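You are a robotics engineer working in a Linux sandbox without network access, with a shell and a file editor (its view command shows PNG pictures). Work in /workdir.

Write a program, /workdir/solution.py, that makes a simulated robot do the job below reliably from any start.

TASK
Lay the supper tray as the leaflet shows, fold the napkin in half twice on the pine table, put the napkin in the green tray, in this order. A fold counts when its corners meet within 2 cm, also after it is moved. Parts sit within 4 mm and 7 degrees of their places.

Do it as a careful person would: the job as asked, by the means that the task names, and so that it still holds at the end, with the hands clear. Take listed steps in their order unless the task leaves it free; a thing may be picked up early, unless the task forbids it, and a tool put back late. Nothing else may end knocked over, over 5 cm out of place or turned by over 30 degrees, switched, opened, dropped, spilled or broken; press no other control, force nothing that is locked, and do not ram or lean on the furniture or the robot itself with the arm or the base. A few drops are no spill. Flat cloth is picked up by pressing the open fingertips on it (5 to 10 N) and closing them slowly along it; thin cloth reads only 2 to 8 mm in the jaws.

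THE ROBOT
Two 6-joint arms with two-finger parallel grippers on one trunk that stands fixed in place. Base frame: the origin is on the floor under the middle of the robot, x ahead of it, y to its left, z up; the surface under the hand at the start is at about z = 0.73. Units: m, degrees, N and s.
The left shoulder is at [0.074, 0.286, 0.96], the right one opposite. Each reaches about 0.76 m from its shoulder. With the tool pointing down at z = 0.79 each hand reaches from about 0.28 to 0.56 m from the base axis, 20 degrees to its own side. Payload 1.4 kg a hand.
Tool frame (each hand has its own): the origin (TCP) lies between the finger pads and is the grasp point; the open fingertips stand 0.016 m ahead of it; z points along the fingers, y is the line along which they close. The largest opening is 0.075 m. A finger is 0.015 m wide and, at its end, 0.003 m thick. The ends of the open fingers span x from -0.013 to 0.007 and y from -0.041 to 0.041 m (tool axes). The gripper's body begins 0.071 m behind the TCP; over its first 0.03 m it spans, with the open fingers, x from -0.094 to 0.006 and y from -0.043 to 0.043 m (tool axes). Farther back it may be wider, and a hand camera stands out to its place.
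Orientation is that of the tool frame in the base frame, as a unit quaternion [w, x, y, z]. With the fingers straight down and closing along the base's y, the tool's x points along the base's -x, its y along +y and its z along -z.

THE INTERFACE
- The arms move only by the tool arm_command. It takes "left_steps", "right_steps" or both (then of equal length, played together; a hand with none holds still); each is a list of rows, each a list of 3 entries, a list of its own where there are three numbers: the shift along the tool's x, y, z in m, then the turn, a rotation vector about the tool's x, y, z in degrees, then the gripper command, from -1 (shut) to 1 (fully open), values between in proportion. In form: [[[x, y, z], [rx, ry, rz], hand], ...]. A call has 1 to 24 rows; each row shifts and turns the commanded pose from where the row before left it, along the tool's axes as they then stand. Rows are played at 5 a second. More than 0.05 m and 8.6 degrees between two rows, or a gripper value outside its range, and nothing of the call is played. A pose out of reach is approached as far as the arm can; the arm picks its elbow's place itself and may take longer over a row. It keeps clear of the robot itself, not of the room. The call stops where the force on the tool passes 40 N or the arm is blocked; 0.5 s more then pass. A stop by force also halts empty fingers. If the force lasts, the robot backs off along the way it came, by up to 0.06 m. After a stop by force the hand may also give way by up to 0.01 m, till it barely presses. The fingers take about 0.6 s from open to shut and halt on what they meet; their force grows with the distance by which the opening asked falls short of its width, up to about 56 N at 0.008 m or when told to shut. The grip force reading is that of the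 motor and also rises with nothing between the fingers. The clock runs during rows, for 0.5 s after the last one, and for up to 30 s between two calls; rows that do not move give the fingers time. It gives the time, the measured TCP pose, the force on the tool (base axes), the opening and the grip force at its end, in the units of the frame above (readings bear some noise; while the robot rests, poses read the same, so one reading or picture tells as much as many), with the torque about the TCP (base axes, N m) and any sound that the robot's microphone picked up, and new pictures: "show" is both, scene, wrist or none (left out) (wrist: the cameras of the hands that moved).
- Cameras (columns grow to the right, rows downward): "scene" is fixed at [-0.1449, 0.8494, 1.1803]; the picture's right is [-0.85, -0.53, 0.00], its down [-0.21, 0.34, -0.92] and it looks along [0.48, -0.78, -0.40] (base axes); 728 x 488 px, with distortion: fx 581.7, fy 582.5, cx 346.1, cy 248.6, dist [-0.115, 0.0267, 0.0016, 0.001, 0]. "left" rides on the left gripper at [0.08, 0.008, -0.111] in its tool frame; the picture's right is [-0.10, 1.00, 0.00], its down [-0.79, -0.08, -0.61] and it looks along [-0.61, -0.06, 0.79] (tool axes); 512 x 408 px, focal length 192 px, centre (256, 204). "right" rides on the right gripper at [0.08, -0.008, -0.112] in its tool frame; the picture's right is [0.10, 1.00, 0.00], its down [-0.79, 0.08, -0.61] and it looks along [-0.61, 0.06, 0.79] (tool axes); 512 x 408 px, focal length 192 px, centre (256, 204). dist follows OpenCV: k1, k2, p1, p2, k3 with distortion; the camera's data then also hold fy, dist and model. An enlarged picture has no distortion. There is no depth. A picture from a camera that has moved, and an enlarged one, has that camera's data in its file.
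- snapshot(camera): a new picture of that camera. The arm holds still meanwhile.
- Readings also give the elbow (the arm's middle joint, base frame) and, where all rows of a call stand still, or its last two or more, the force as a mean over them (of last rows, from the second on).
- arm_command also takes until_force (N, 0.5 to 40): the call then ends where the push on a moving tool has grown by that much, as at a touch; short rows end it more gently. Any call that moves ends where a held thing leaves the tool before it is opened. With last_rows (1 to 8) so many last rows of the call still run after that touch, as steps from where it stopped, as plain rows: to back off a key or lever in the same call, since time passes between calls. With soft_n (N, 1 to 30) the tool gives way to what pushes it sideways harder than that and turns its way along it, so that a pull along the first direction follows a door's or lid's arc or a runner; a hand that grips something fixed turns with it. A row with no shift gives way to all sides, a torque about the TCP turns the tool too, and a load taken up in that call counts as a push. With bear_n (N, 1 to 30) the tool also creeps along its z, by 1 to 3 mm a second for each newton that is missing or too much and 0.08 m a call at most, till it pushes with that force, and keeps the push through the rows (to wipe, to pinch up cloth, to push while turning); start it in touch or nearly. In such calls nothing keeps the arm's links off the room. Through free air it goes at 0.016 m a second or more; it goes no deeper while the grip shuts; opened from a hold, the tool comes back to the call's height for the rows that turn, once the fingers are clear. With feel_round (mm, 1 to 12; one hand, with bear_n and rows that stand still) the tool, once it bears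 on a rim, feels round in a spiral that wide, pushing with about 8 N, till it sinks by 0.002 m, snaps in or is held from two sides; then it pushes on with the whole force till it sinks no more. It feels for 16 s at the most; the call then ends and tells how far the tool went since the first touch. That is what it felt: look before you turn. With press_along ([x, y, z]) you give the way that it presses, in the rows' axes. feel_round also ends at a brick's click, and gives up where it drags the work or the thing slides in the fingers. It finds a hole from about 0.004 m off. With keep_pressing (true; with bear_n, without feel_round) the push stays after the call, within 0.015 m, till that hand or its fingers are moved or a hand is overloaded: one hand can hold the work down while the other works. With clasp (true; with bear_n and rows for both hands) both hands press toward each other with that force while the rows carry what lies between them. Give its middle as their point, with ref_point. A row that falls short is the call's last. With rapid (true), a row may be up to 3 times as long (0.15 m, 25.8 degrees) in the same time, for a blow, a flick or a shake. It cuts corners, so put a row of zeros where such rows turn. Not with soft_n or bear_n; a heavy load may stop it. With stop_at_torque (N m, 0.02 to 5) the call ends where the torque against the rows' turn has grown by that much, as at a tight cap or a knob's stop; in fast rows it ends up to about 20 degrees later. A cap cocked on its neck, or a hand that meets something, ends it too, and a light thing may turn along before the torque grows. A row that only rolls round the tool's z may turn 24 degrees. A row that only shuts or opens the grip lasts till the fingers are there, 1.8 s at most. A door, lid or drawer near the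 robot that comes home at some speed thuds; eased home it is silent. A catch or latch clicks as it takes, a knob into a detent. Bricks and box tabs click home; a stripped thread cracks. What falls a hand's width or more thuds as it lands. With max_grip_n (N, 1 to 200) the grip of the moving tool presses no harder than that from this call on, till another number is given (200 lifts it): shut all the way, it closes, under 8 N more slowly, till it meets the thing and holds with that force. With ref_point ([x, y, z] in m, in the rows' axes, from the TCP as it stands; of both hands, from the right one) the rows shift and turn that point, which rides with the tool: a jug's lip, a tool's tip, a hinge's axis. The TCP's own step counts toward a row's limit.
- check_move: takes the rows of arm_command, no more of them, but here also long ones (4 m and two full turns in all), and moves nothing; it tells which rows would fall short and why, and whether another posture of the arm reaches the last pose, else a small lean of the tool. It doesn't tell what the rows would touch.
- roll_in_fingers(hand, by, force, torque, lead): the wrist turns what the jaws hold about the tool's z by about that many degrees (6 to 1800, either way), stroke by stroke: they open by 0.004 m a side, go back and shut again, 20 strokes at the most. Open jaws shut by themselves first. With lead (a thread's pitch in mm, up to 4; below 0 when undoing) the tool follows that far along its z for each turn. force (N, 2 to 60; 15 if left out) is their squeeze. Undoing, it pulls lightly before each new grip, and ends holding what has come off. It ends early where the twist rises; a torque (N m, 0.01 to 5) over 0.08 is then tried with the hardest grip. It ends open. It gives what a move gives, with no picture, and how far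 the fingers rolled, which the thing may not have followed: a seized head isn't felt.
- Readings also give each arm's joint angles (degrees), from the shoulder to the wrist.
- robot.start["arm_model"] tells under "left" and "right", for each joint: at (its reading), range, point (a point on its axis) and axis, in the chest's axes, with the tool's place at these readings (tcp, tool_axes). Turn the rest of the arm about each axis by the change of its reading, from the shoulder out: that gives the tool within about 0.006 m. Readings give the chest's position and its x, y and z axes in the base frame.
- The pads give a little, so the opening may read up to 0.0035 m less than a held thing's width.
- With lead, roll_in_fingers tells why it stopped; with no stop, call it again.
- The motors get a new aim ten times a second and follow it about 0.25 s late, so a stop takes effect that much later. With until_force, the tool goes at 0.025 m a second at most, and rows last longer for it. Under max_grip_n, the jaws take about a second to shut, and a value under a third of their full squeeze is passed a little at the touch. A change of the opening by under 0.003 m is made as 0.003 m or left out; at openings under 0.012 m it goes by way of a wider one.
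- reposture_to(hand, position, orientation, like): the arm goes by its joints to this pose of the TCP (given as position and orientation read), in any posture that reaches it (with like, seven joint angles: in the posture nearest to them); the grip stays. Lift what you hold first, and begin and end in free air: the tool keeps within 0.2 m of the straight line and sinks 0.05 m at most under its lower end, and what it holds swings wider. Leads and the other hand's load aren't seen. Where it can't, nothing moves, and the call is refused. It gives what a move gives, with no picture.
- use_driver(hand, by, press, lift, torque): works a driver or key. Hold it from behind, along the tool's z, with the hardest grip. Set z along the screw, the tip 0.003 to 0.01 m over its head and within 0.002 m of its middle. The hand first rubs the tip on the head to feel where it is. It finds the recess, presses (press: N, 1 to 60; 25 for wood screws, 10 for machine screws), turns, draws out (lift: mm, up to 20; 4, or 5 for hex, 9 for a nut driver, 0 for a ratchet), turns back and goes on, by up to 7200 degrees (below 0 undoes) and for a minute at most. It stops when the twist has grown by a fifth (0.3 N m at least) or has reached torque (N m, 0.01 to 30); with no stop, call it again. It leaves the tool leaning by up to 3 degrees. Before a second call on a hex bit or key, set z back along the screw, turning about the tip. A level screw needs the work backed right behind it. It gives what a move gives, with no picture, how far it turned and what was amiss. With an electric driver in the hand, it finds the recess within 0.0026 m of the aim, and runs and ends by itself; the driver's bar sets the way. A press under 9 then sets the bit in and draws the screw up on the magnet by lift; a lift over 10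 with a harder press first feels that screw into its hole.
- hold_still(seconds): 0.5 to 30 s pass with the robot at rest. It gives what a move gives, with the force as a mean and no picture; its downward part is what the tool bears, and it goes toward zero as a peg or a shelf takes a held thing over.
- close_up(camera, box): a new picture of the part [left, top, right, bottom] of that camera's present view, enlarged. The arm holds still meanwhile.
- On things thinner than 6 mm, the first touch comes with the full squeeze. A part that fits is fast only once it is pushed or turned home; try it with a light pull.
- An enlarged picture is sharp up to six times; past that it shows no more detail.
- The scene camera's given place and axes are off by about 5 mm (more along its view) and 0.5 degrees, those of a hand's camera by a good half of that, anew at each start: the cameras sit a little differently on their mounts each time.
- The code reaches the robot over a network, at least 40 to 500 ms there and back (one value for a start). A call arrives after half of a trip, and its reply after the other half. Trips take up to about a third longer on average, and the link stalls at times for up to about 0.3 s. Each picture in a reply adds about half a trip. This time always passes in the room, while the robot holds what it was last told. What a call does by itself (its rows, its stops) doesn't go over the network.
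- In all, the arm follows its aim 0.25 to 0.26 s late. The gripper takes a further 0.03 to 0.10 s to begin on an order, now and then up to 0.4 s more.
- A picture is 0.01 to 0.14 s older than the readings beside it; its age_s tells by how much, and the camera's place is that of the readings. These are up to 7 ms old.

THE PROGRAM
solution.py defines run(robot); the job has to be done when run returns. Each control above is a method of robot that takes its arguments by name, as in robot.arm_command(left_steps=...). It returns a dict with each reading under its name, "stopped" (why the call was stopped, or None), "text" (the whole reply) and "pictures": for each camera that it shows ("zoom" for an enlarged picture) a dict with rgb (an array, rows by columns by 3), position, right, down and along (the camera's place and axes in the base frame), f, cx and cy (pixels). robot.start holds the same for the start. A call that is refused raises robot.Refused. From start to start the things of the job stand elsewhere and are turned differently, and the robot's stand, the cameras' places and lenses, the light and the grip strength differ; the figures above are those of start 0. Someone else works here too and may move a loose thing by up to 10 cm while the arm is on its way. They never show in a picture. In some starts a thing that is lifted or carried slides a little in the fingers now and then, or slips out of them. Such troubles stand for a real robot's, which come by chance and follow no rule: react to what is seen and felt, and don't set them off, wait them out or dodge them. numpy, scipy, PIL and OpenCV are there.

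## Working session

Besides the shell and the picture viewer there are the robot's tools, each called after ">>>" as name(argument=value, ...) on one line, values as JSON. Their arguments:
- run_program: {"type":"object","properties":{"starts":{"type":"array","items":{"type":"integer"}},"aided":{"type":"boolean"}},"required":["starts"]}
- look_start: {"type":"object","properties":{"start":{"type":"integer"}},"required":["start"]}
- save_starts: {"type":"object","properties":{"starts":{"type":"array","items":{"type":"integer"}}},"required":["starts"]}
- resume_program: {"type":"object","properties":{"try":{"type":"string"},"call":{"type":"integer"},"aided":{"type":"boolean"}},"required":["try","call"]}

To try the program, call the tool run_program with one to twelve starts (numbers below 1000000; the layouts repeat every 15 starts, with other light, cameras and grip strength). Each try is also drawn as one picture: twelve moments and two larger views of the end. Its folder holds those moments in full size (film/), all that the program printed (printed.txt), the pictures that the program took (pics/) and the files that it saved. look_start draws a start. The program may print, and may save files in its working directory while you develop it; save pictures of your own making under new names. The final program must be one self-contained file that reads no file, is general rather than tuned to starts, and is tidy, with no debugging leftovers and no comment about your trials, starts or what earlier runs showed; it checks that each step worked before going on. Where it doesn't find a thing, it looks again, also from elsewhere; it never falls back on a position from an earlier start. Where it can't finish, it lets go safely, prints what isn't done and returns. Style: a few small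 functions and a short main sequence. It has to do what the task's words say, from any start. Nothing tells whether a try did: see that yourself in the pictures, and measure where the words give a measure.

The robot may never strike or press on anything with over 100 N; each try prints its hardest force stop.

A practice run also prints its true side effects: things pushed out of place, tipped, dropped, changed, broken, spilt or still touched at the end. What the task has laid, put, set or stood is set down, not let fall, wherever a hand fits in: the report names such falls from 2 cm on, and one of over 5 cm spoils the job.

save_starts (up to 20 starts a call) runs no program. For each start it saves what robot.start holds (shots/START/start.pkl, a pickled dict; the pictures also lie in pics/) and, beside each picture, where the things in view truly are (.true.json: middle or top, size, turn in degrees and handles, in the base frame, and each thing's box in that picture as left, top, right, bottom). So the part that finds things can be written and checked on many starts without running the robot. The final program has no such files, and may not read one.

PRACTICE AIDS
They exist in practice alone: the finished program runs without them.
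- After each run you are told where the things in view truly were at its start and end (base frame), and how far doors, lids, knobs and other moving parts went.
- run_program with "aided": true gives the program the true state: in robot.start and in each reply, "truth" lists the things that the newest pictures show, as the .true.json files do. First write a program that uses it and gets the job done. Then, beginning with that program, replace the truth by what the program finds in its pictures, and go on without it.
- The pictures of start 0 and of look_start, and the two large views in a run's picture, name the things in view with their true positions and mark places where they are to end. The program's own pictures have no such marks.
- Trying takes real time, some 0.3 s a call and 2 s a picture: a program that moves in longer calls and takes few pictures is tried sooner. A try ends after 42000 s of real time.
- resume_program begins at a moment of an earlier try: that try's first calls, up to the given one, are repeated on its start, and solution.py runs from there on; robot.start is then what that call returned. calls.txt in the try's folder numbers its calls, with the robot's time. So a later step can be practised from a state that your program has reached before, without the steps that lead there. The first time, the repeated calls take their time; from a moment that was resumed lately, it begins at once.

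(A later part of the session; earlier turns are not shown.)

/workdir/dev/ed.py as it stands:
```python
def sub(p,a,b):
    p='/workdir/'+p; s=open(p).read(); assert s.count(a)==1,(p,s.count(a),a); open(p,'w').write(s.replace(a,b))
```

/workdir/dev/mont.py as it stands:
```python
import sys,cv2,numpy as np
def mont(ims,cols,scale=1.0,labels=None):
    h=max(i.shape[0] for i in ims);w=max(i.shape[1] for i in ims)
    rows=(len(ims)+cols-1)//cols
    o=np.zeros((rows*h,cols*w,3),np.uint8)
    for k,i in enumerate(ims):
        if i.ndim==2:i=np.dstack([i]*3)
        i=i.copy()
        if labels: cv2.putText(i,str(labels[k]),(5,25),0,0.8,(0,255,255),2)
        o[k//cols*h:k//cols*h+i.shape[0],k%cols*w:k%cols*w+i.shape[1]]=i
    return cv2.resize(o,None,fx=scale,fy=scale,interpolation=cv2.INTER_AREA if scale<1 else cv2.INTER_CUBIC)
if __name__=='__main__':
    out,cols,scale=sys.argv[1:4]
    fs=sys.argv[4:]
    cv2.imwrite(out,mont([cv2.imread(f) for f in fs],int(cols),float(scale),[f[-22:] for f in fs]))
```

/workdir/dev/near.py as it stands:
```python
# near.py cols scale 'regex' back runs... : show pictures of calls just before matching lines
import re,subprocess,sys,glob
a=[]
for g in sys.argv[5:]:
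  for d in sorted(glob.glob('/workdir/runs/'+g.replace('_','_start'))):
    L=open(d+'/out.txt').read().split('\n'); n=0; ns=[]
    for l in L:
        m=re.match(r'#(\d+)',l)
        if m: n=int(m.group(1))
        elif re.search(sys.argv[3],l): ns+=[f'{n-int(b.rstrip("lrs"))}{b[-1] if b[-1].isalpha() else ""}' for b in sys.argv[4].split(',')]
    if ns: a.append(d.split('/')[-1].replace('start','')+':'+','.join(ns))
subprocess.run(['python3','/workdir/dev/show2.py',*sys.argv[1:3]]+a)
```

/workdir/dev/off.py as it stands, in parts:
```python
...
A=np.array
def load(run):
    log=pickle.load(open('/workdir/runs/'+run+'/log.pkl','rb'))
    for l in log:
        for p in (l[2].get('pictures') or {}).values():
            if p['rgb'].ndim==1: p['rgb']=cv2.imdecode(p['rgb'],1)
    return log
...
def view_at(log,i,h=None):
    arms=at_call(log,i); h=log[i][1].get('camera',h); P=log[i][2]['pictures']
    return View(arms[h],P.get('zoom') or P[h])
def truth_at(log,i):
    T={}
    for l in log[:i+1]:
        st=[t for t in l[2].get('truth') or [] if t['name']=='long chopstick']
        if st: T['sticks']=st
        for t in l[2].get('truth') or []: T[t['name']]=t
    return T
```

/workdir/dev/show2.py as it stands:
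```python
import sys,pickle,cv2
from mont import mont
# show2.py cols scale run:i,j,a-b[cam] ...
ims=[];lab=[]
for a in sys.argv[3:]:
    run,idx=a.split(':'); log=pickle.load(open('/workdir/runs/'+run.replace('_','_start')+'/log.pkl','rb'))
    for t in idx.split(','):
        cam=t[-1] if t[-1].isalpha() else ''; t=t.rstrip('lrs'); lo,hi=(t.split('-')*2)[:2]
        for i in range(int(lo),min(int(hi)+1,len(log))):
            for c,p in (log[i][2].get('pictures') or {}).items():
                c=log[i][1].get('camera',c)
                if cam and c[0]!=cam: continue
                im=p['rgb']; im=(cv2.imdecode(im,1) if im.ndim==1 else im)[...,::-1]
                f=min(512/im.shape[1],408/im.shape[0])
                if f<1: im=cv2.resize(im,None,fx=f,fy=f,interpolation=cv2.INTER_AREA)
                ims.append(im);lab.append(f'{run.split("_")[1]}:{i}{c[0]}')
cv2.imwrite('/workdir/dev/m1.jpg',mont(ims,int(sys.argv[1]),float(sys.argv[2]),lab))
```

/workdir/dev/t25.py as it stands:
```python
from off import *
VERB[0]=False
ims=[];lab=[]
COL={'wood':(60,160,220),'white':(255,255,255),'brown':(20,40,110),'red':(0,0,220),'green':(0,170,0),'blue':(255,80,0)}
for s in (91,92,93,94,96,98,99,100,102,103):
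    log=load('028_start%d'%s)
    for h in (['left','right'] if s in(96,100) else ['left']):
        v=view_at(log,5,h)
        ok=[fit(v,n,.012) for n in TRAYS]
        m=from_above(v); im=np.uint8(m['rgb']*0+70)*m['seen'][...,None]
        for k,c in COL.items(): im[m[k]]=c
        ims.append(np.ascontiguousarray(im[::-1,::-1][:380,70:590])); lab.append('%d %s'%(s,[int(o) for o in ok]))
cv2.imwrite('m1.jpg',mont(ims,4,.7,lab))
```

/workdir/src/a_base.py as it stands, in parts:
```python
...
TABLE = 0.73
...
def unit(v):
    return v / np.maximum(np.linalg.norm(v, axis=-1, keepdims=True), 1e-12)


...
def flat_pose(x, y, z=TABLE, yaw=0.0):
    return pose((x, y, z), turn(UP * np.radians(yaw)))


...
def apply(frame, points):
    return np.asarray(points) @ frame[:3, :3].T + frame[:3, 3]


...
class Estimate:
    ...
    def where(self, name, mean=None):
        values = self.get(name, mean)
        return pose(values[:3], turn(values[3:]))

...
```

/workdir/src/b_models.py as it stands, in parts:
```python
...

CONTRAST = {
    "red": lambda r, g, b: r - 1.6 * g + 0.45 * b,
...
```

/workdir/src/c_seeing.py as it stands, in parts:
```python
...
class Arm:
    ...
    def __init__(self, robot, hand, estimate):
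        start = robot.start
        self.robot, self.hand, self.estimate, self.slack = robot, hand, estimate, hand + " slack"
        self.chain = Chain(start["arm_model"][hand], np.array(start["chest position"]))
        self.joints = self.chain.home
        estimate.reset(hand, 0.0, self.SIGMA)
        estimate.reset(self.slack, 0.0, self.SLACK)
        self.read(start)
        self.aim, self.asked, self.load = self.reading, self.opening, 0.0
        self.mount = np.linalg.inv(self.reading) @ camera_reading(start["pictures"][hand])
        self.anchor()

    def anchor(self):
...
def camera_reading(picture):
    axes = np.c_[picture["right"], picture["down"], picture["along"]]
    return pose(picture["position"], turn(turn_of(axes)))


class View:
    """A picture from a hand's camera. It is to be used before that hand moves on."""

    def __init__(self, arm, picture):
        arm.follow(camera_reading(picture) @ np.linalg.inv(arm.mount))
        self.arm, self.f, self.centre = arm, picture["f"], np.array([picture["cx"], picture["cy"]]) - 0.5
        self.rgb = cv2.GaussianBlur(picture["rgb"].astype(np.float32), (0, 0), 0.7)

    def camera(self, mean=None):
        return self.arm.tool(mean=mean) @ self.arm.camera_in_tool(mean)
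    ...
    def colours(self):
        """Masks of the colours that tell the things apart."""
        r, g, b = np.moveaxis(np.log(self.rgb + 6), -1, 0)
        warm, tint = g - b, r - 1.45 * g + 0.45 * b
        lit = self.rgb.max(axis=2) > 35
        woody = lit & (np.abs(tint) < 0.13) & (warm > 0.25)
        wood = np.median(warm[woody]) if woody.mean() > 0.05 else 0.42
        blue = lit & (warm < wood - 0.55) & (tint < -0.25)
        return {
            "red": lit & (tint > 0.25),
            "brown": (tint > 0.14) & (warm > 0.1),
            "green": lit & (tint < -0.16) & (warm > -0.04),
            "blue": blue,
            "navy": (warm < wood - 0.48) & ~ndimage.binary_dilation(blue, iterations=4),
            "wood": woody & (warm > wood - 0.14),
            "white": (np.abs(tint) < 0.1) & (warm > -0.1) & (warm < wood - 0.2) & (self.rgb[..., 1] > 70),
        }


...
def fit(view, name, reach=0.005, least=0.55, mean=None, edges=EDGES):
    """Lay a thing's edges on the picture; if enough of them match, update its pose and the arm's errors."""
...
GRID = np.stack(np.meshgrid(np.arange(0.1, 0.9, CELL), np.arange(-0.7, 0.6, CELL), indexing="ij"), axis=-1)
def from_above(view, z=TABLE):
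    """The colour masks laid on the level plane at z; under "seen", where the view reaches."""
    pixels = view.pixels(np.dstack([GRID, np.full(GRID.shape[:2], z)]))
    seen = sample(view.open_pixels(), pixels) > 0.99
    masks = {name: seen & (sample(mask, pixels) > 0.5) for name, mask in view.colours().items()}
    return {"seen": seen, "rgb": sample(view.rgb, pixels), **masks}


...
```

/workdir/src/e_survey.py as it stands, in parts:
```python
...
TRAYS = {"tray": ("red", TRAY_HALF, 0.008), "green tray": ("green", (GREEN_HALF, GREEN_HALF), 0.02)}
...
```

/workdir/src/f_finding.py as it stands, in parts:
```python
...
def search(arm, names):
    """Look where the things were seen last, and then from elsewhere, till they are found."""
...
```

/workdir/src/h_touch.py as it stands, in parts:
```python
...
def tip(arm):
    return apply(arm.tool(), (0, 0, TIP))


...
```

```bash
cd /workdir/dev && cat ed.py && python3 - <<'E'
from ed import sub
p='/workdir/src/c_seeing.py'
sub(p,'''        self.mount = np.linalg.inv(self.reading) @ camera_reading(start["pictures"][hand])
''','''        self.mount = np.linalg.inv(self.reading) @ camera_reading(start["pictures"][hand])
        self.gains = colour_gains(start["pictures"][hand]["rgb"])
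''')
sub(p,'''class View:
''','''def hues(rgb):
    """How far each pixel tends to yellow rather than blue, and to red rather than green."""
    r, g, b = np.moveaxis(np.log(rgb + 6), -1, 0)
    return g - b, r - 1.45 * g + 0.45 * b


def colour_gains(rgb):
    """The gains that take a camera's colour cast out of a picture of the pine table."""
    rgb, gains = cv2.blur(np.float32(rgb), (3, 3)), np.ones(3)
    for _ in range(3):
        warm, tint = hues(rgb * gains)
        woody = (rgb[..., 0] > 60) & (rgb[..., 0] < 250) & (np.abs(tint - PINE_TINT) < 0.17) & (warm > 0.25)
        if woody.mean() > 0.02:
            excess = np.median(warm[woody]) - PINE_WARMTH
            gains *= np.exp([PINE_TINT - np.median(tint[woody]) - 0.45 * excess, 0, excess])
    return np.float32(gains)


class View:
''')
sub(p,'picture["rgb"].astype(np.float32), (0, 0), 0.7)','picture["rgb"] * arm.gains, (0, 0), 0.7)')
sub(p,'''        r, g, b = np.moveaxis(np.log(self.rgb + 6), -1, 0)
        warm, tint = g - b, r - 1.45 * g + 0.45 * b
''','''        warm, tint = hues(self.rgb)
''')
sub(p,'else 0.42','else PINE_WARMTH')
sub(p,'''            "blue": blue,
''','''            "blue": lit & (warm < wood - 0.45) & (tint + 1.45 * warm < -0.15),
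''')
sub('/workdir/src/b_models.py','CONTRAST = {','PINE_WARMTH, PINE_TINT = 0.39, 0.04\nCONTRAST = {')
E
python3 t25.py
```

```text
def sub(p,a,b):
    p='/workdir/'+p; s=open(p).read(); assert s.count(a)==1,(p,s.count(a),a); open(p,'w').write(s.replace(a,b))Traceback (most recent call last):
  File "<stdin>", line 3, in <module>
  File "/workdir/dev/ed.py", line 2, in sub
    p='/workdir/'+p; s=open(p).read(); assert s.count(a)==1,(p,s.count(a),a); open(p,'w').write(s.replace(a,b))
                       ~~~~^^^
FileNotFoundError: [Errno 2] No such file or directory: '/workdir//workdir/src/c_seeing.py'
```

View /workdir/dev/m1.jpg

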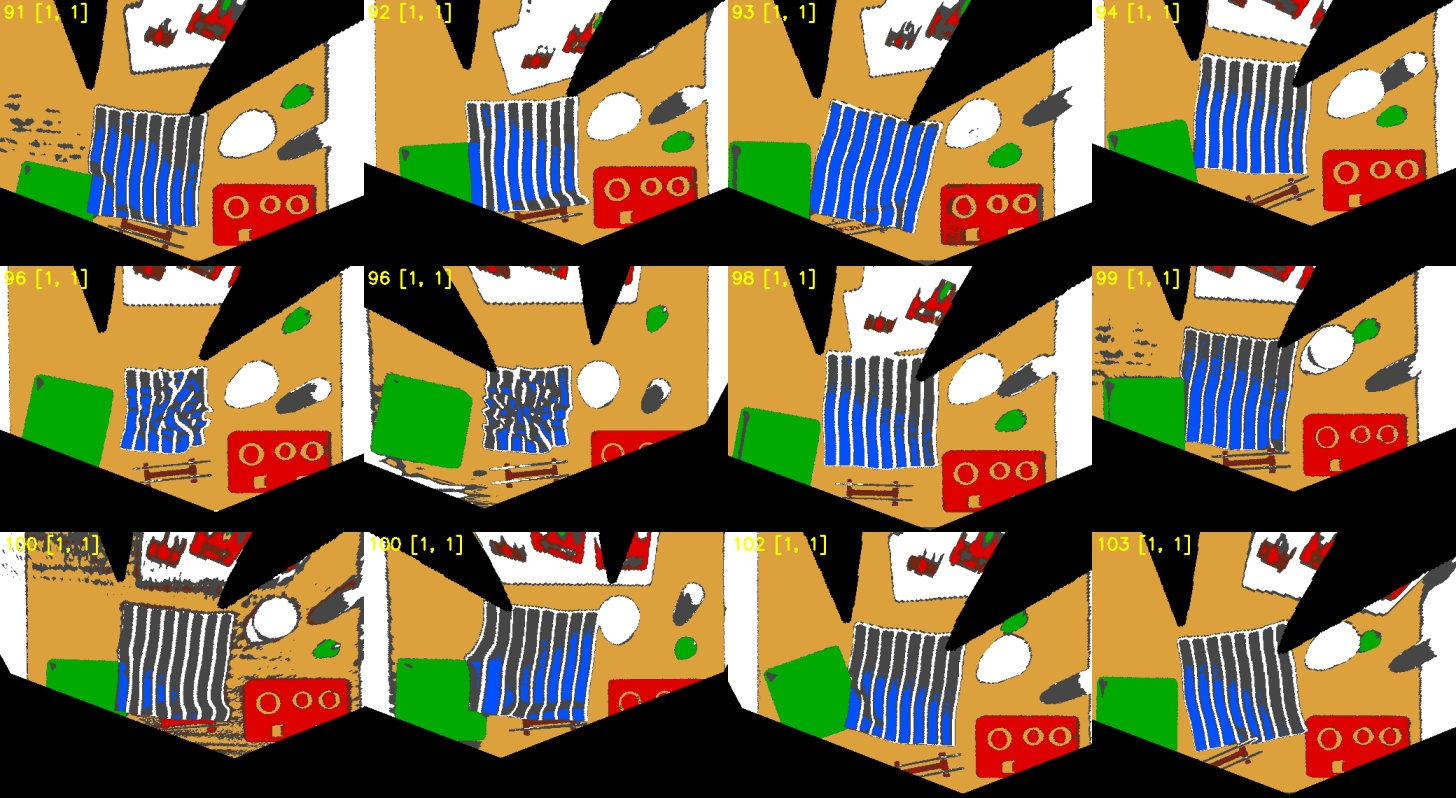

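```bash
cd /workdir/dev && python3 - <<'E'
from ed import sub
p='src/c_seeing.py'
sub(p,'''        self.mount = np.linalg.inv(self.reading) @ camera_reading(start["pictures"][hand])
''','''        self.mount = np.linalg.inv(self.reading) @ camera_reading(start["pictures"][hand])
        self.gains = colour_gains(start["pictures"][hand]["rgb"])
''')
sub(p,'''class View:
''','''def hues(rgb):
    """How far each pixel tends to yellow rather than blue, and to red rather than green."""
    r, g, b = np.moveaxis(np.log(rgb + 6), -1, 0)
    return g - b, r - 1.45 * g + 0.45 * b


def colour_gains(rgb):
    """The gains that take a camera's colour cast out of a picture of the pine table."""
    rgb, gains = cv2.blur(np.float32(rgb), (3, 3)), np.ones(3)
    for _ in range(3):
        warm, tint = hues(rgb * gains)
        woody = (rgb[..., 0] > 60) & (rgb[..., 0] < 250) & (np.abs(tint - PINE_TINT) < 0.17) & (warm > 0.25)
        if woody.mean() > 0.02:
            excess = np.median(warm[woody]) - PINE_WARMTH
            gains *= np.exp([PINE_TINT - np.median(tint[woody]) - 0.45 * excess, 0, excess])
    return np.float32(gains)


class View:
''')
sub(p,'picture["rgb"].astype(np.float32), (0, 0), 0.7)','picture["rgb"] * arm.gains, (0, 0), 0.7)')
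sub(p,'''        r, g, b = np.moveaxis(np.log(self.rgb + 6), -1, 0)
        warm, tint = g - b, r - 1.45 * g + 0.45 * b
''','''        warm, tint = hues(self.rgb)
''')
sub(p,'else 0.42','else PINE_WARMTH')
sub(p,'''            "blue": blue,
''','''            "blue": blue,
            "cloth": lit & (warm < wood - 0.45) & (self.rgb[..., 2] > 1.18 * self.rgb[..., 0]),
''')
sub('src/b_models.py','CONTRAST = {','PINE_WARMTH, PINE_TINT = 0.39, 0.04\nCONTRAST = {')
sub('dev/t25.py',"'blue':","'cloth':")
E
python3 t25.py
```

```text
(no output)
```

View /workdir/dev/m1.jpg

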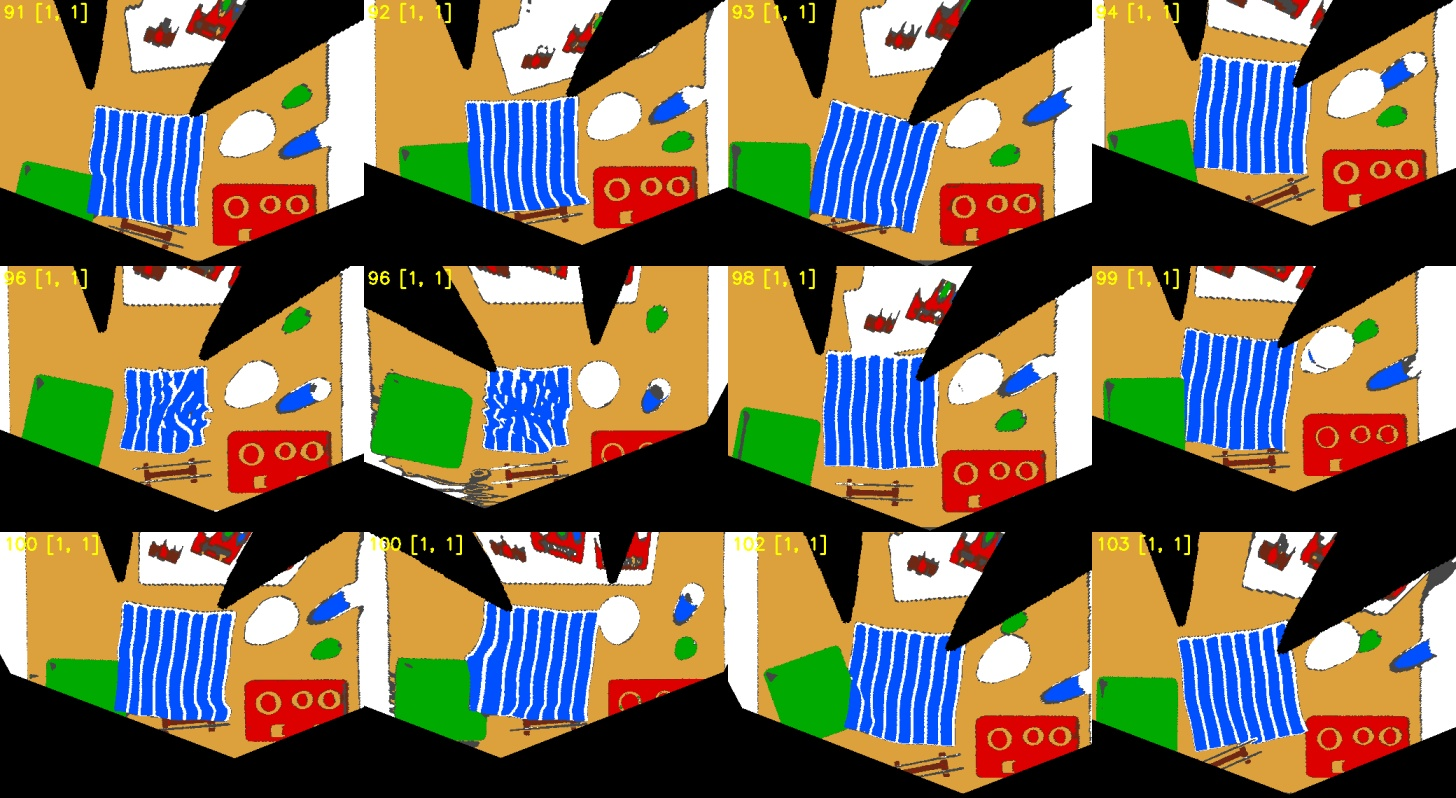

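```bash
cd /workdir/dev; for s in 37 38 42 43 30; do echo == $s; grep -B14 "NOTE sides" ../runs/027_start$s/out.txt | grep "fit\|touch\|open\|HELD\|pinched" | cut -c1-140; done; python3 near.py 4 .8 'napkin pinched' 0 027_37 027_38 027_42 027_30
```

```text
== 37
   fit l green tray 41 41 41 0.08 arm [2.5 3.  1.2] [ 0.1  0.2 -0.4] at [0.4766 0.308  0.73  ] [0.  0.  1.7]
   fit r tray 19 19 19 0.09 arm [ 1.9 -0.  -0.3] [ 0.  -0.1  0.1] at [ 0.3833 -0.2863  0.73  ] [-0.   0.   0.5]
touch [1.2 0.5 0.6][-0.3  0.1 -0. ] [ 1.8 -0.6 -0.2][ 0.5  0.1 -0.2]
touch1 [-1.6 -0.3 -0.1][ 0.1  0.4 -0.1] [ 1.5 -1.6  0. ][ 0.  -0.2 -0.2]
open [21.8, 22.2]
HELD [1.9, 1.9] [7.8, 5.2]
  napkin pinched [[0.656, -0.138, 0.731], [0.632, 0.185, 0.731], [0.373, 0.193, 0.731], [0.37, -0.129, 0.731]] 0.75 0.89 d [286, 259, 324, 3
== 38
   fit l green tray 16 16 16 0.01 arm [ 0.6  2.4 -1. ] [-0.1  0.1 -0.2] at [0.3534 0.3199 0.73  ] [  0.    0.  -10.4]
   fit r tray 23 22 22 0.1 arm [-0.9 -1.4  0.1] [-0.1  0.   0.1] at [ 0.2826 -0.2902  0.73  ] [0.  0.  0.3]
touch [-2.4 -2.5 -2.4][-0.4  0.8 -0.3] [-0.5  0.6  1.5][0.2 0.1 0.1]
touch1 [ 0.3 -2.4 -0.4][-0.4  0.3 -0.4] [-1.7 -1.  -0.1][ 0.1  0.3 -0.1]
open [20.4, 19.7]
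HELD [1.9, 1.8] [7.6, 8.5]
  napkin pinched [[0.633, -0.15, 0.731], [0.643, 0.174, 0.731], [0.359, 0.19, 0.731], [0.35, -0.132, 0.731]] 0.751 0.91 d [284, 284, 324, 32
== 42
   fit l green tray 30 30 30 0.09 arm [ 0.8  2.4 -0.3] [-0.1  0.  -0. ] at [0.4119 0.2041 0.73  ] [ 0.   0.  19.7]
   fit r tray 22 22 22 0.1 arm [-0.8  1.3  0.7] [-0.1  0.1 -0.1] at [ 0.2811 -0.3865  0.73  ] [-0.  0. -0.]
touch [ 0.5  0.7 -0.7][-0.1  0.4  0.1] [-2.   1.  -1.3][ 0.3  0.4 -0.1]
touch1 [-0.2 -0.1  0.1][ 0.1  0.5 -0.1] [-2.2 -0.3 -0.4][ 0.1  0.6 -0.3]
open [20.1, 21.8]
HELD [1.7, 1.7] [6.6, 6.1]
  napkin pinched [[0.665, -0.253, 0.731], [0.655, 0.07, 0.731], [0.369, 0.068, 0.731], [0.381, -0.254, 0.731]] 0.748 0.91 d [284, 286, 323, 
== 43
   fit l green tray 32 32 32 0.08 arm [ 0.9  4.2 -0.8] [-0.1  0.2 -0.2] at [0.3534 0.3229 0.73  ] [ 0.   0.  -1.1]
   fit r tray 27 26 26 0.11 arm [-0.2 -1.6 -0.2] [-0.1 -0.   0.1] at [ 0.2832 -0.2881  0.73  ] [0.  0.  0.1]
touch [0.4 0.3 0.4][-0.6  0.1  0.3] [-0.2 -0.7 -1.2][-0.3  0.3 -0.3]
touch1 [-0.8  0.1  0.2][-0.   0.4  0.3] [ 2.7  0.4 -0. ][-0.2 -0.4 -0. ]
open [21.4, 21.2]
HELD [1.9, 1.9] [8.1, 7.0]
  napkin pinched [[0.634, -0.107, 0.731], [0.573, 0.211, 0.731], [0.289, 0.165, 0.731], [0.354, -0.147, 0.74]] 0.749 0.93 d [283, 288, 324, 
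== 30
   fit l green tray 34 34 34 0.08 arm [ 1.3  3.6 -0.4] [-0.   0.2 -0.2] at [0.4864 0.3167 0.73  ] [ 0.   0.  12.7]
   fit r tray 22 21 21 0.11 arm [-0.4 -1.3 -0.4] [-0.1 -0.   0.1] at [ 0.3366 -0.2837  0.73  ] [0.  0.  0.2]
touch [ 0.4 -0.6  2. ][-0.2 -0.1  0.2] [ 1.5 -1.4  2.7][-0.1 -0.1 -0.3]
touch1 [-2.2 -0.8  0.5][0.1 0.4 0.1] [ 1.7 -1.7  0.4][-0.4 -0.1 -0.2]
open [20.6, 20.6]
HELD [1.8, 1.8] [7.2, 4.5]
  napkin pinched [[0.671, -0.154, 0.731], [0.682, 0.17, 0.731], [0.393, 0.184, 0.731], [0.386, -0.138, 0.731]] 0.75 0.93 d [285, 289, 324, 3
```

View /workdir/dev/m1.jpg

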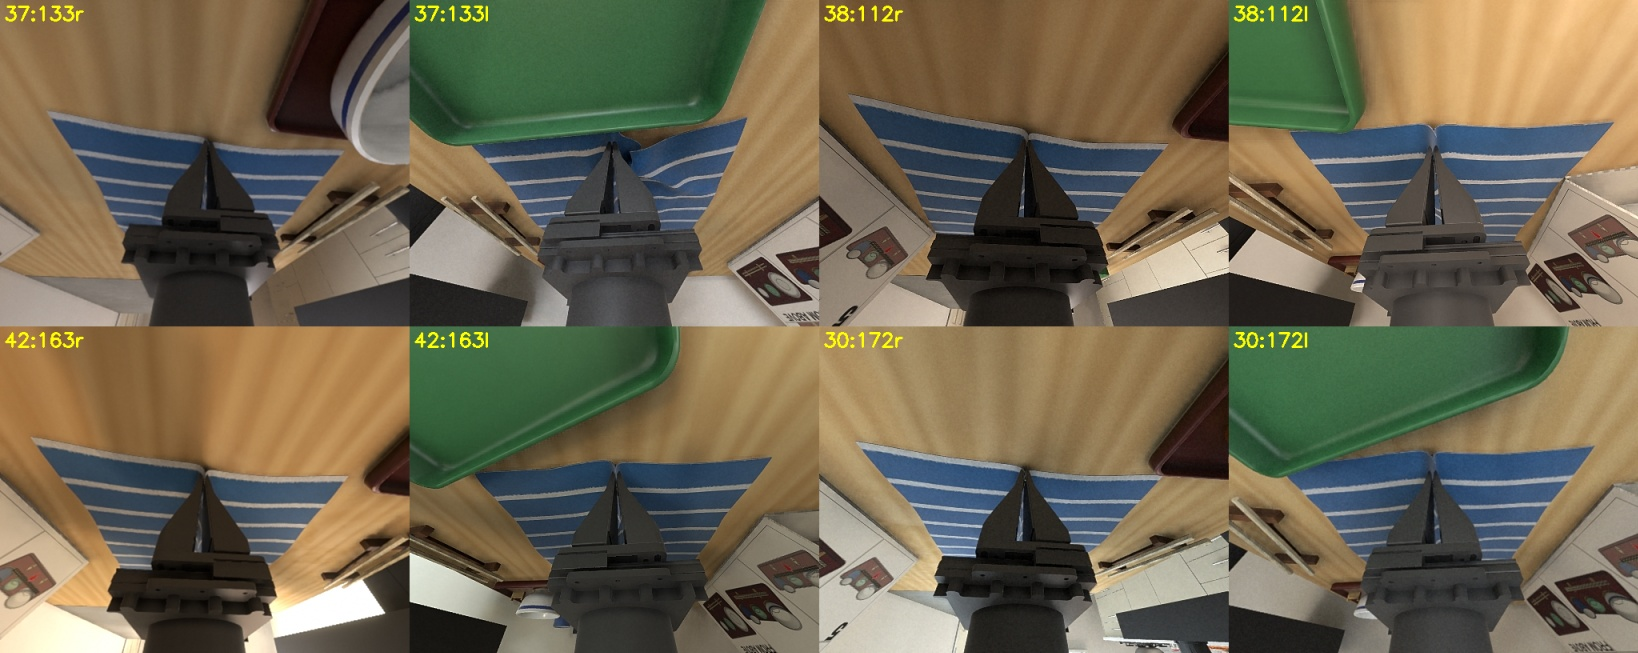

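```bash
cd /workdir/dev && grep -c "HELD again" ../runs/02[1-7]*/out.txt | grep -v ":0"; grep -h "held thing" ../runs/02[1-7]*/out.txt | cut -c1-220 | head; cat > t27.py <<'E'
from off import *
import re
VERB[0]=False
def calls(run,pat,back=0):
    n=0;o=[]
    for l in open('/workdir/runs/%s/out.txt'%run):
        m=re.match(r'#(\d+)',l)
        if m: n=int(m[1])
        elif re.search(pat,l): o.append(n-back)
    return o
def pts(v,z=TABLE):
    m=from_above(v,z); b=ndimage.binary_opening(m['cloth'])
    return GRID[ndimage.binary_dilation(b,np.ones((1,9)))&(m['cloth']|m['white'])]
for s in(30,35,37,38,39,42,43,44):
    run='027_start%d'%s; log=load(run); i=calls(run,'napkin pinched')[0]; o=[]
    for j,tag in((i-5,'hover'),(i,'pinch')):
        T=truth_at(log,j)
        for h,sg in(('left',1),('right',-1)):
            v=view_at(log,j,h); [fit(v,n,.007) for n in TRAYS]; e=v.arm.estimate
            C=apply(e.where('tray')@np.linalg.inv(flat_pose(*T['supper tray']['centre'][:2])),T['napkin']['own_corners'])[:,:2]
            ml,mr=(C[1]+C[2])/2,(C[0]+C[3])/2; u=unit(ml-mr); d=A([u[1],-u[0]]); c=(ml if sg>0 else mr) if tag=='hover' else tip(v.arm)[:2]+sg*u*.015
            P=pts(v)-c; x,y=P@d,P@u*sg; k=(abs(x)<.2)&(y<-.02)&(y>-.06)
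            o.append('%s %s %4.0f %4.0f e%3.0f'%(tag[0],h[0],x[k].min()*1e3,x[k].max()*1e3,y[(abs(x)<.03)&(abs(y)<.05)].max()*1e3))
    j=calls(run,'napkin FOLD1')[0]+2; T=truth_at(log,j); v=view_at(log,j,'right'); [fit(v,n,.007) for n in TRAYS]; e=v.arm.estimate
    C=apply(e.where('tray')@np.linalg.inv(flat_pose(*T['supper tray']['centre'][:2])),T['napkin']['own_corners'])[:,:2]
    el,er=(C[1]+C[2])/2,(C[0]+C[3])/2; u=unit(el-er); d=A([u[1],-u[0]]); P=pts(v)-(el-d*.08); x,y=P@d,P@u
    k=(abs(x)<.02)&(abs(y)<.05)
    print(s,*o,'| end',round(y[k].max()*1e3) if k.any() else None,sep=' | ')
E
python3 t27.py
```

```text
#104 t=176.3  stopped in row 3 (left hand): the held thing left the tool; the commanded pose is now the measured one l4 [ 0.565 -0.003  0.757] F[-0.4, 2.2, 0.1] o=8.0 g=0Traceback (most recent call last):
  File "/workdir/dev/t27.py", line 19, in <module>
    v=view_at(log,j,h); [fit(v,n,.007) for n in TRAYS]; e=v.arm.estimate
  File "/workdir/dev/off.py", line 43, in view_at
    return View(arms[h],P.get('zoom') or P[h])
                                         ~^^^
KeyError: 'left'
```

```bash
cd /workdir/dev && sed -i "s/for j,tag in((i-5,'hover')/for j,tag in((max(k for k in range(i) if log[k][2].get('pictures')),'hover')/" t27.py && python3 t27.py
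```

```text
30 | h l -165  158 e 12 | h r -161  161 e -6 | p l -148  144 e 10 | p r -142  143 e -7 | | end | -6Traceback (most recent call last):
  File "/workdir/dev/t27.py", line 23, in <module>
    o.append('%s %s %4.0f %4.0f e%3.0f'%(tag[0],h[0],x[k].min()*1e3,x[k].max()*1e3,y[(abs(x)<.03)&(abs(y)<.05)].max()*1e3))
                                                     ~~~~~~~~^^
    return umr_minimum(a, axis, None, out, keepdims, initial, where)
ValueError: zero-size array to reduction operation minimum which has no identity
```

```bash
cd /workdir/dev && sed -i "s/^            o.append('%s %s %4.0f/            if k.any(): o.append('%s %s %4.0f/" t27.py && python3 t27.py
```

```text
30 | h l -165  158 e 12 | h r -161  161 e -6 | p l -148  144 e 10 | p r -142  143 e -7 | | end | -6
35 | h l -166  155 e  9 | h r -158  154 e -8 | p l -144  135 e 10 | | end | 8
37 | h l -162  158 e  2 | h r -161  158 e -5 | p l -142  127 e -4 | p r -144  141 e -8 | | end | 11
38 | h l -160  160 e 10 | h r -162  164 e -7 | p l -131  155 e 10 | p r -143  142 e -3 | | end | 11
39 | h l -163  155 e  8 | h r -160  157 e -6 | p l -143  143 e  4 | p r -144  143 e -9 | | end | 2
42 | h l -161  159 e  6 | h r -164  157 e -0 | p l -142  144 e  1 | p r -144  141 e -1 | | end | 6
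43 | h l -163  159 e 12 | h r -161  157 e -5 | p l -149  142 e  9 | p r -146  144 e -6 | | end | 9
44 | h l -164  160 e  7 | h r -161  157 e -4 | p l -148  146 e  5 | p r -146  138 e -5 | | end | 5
```

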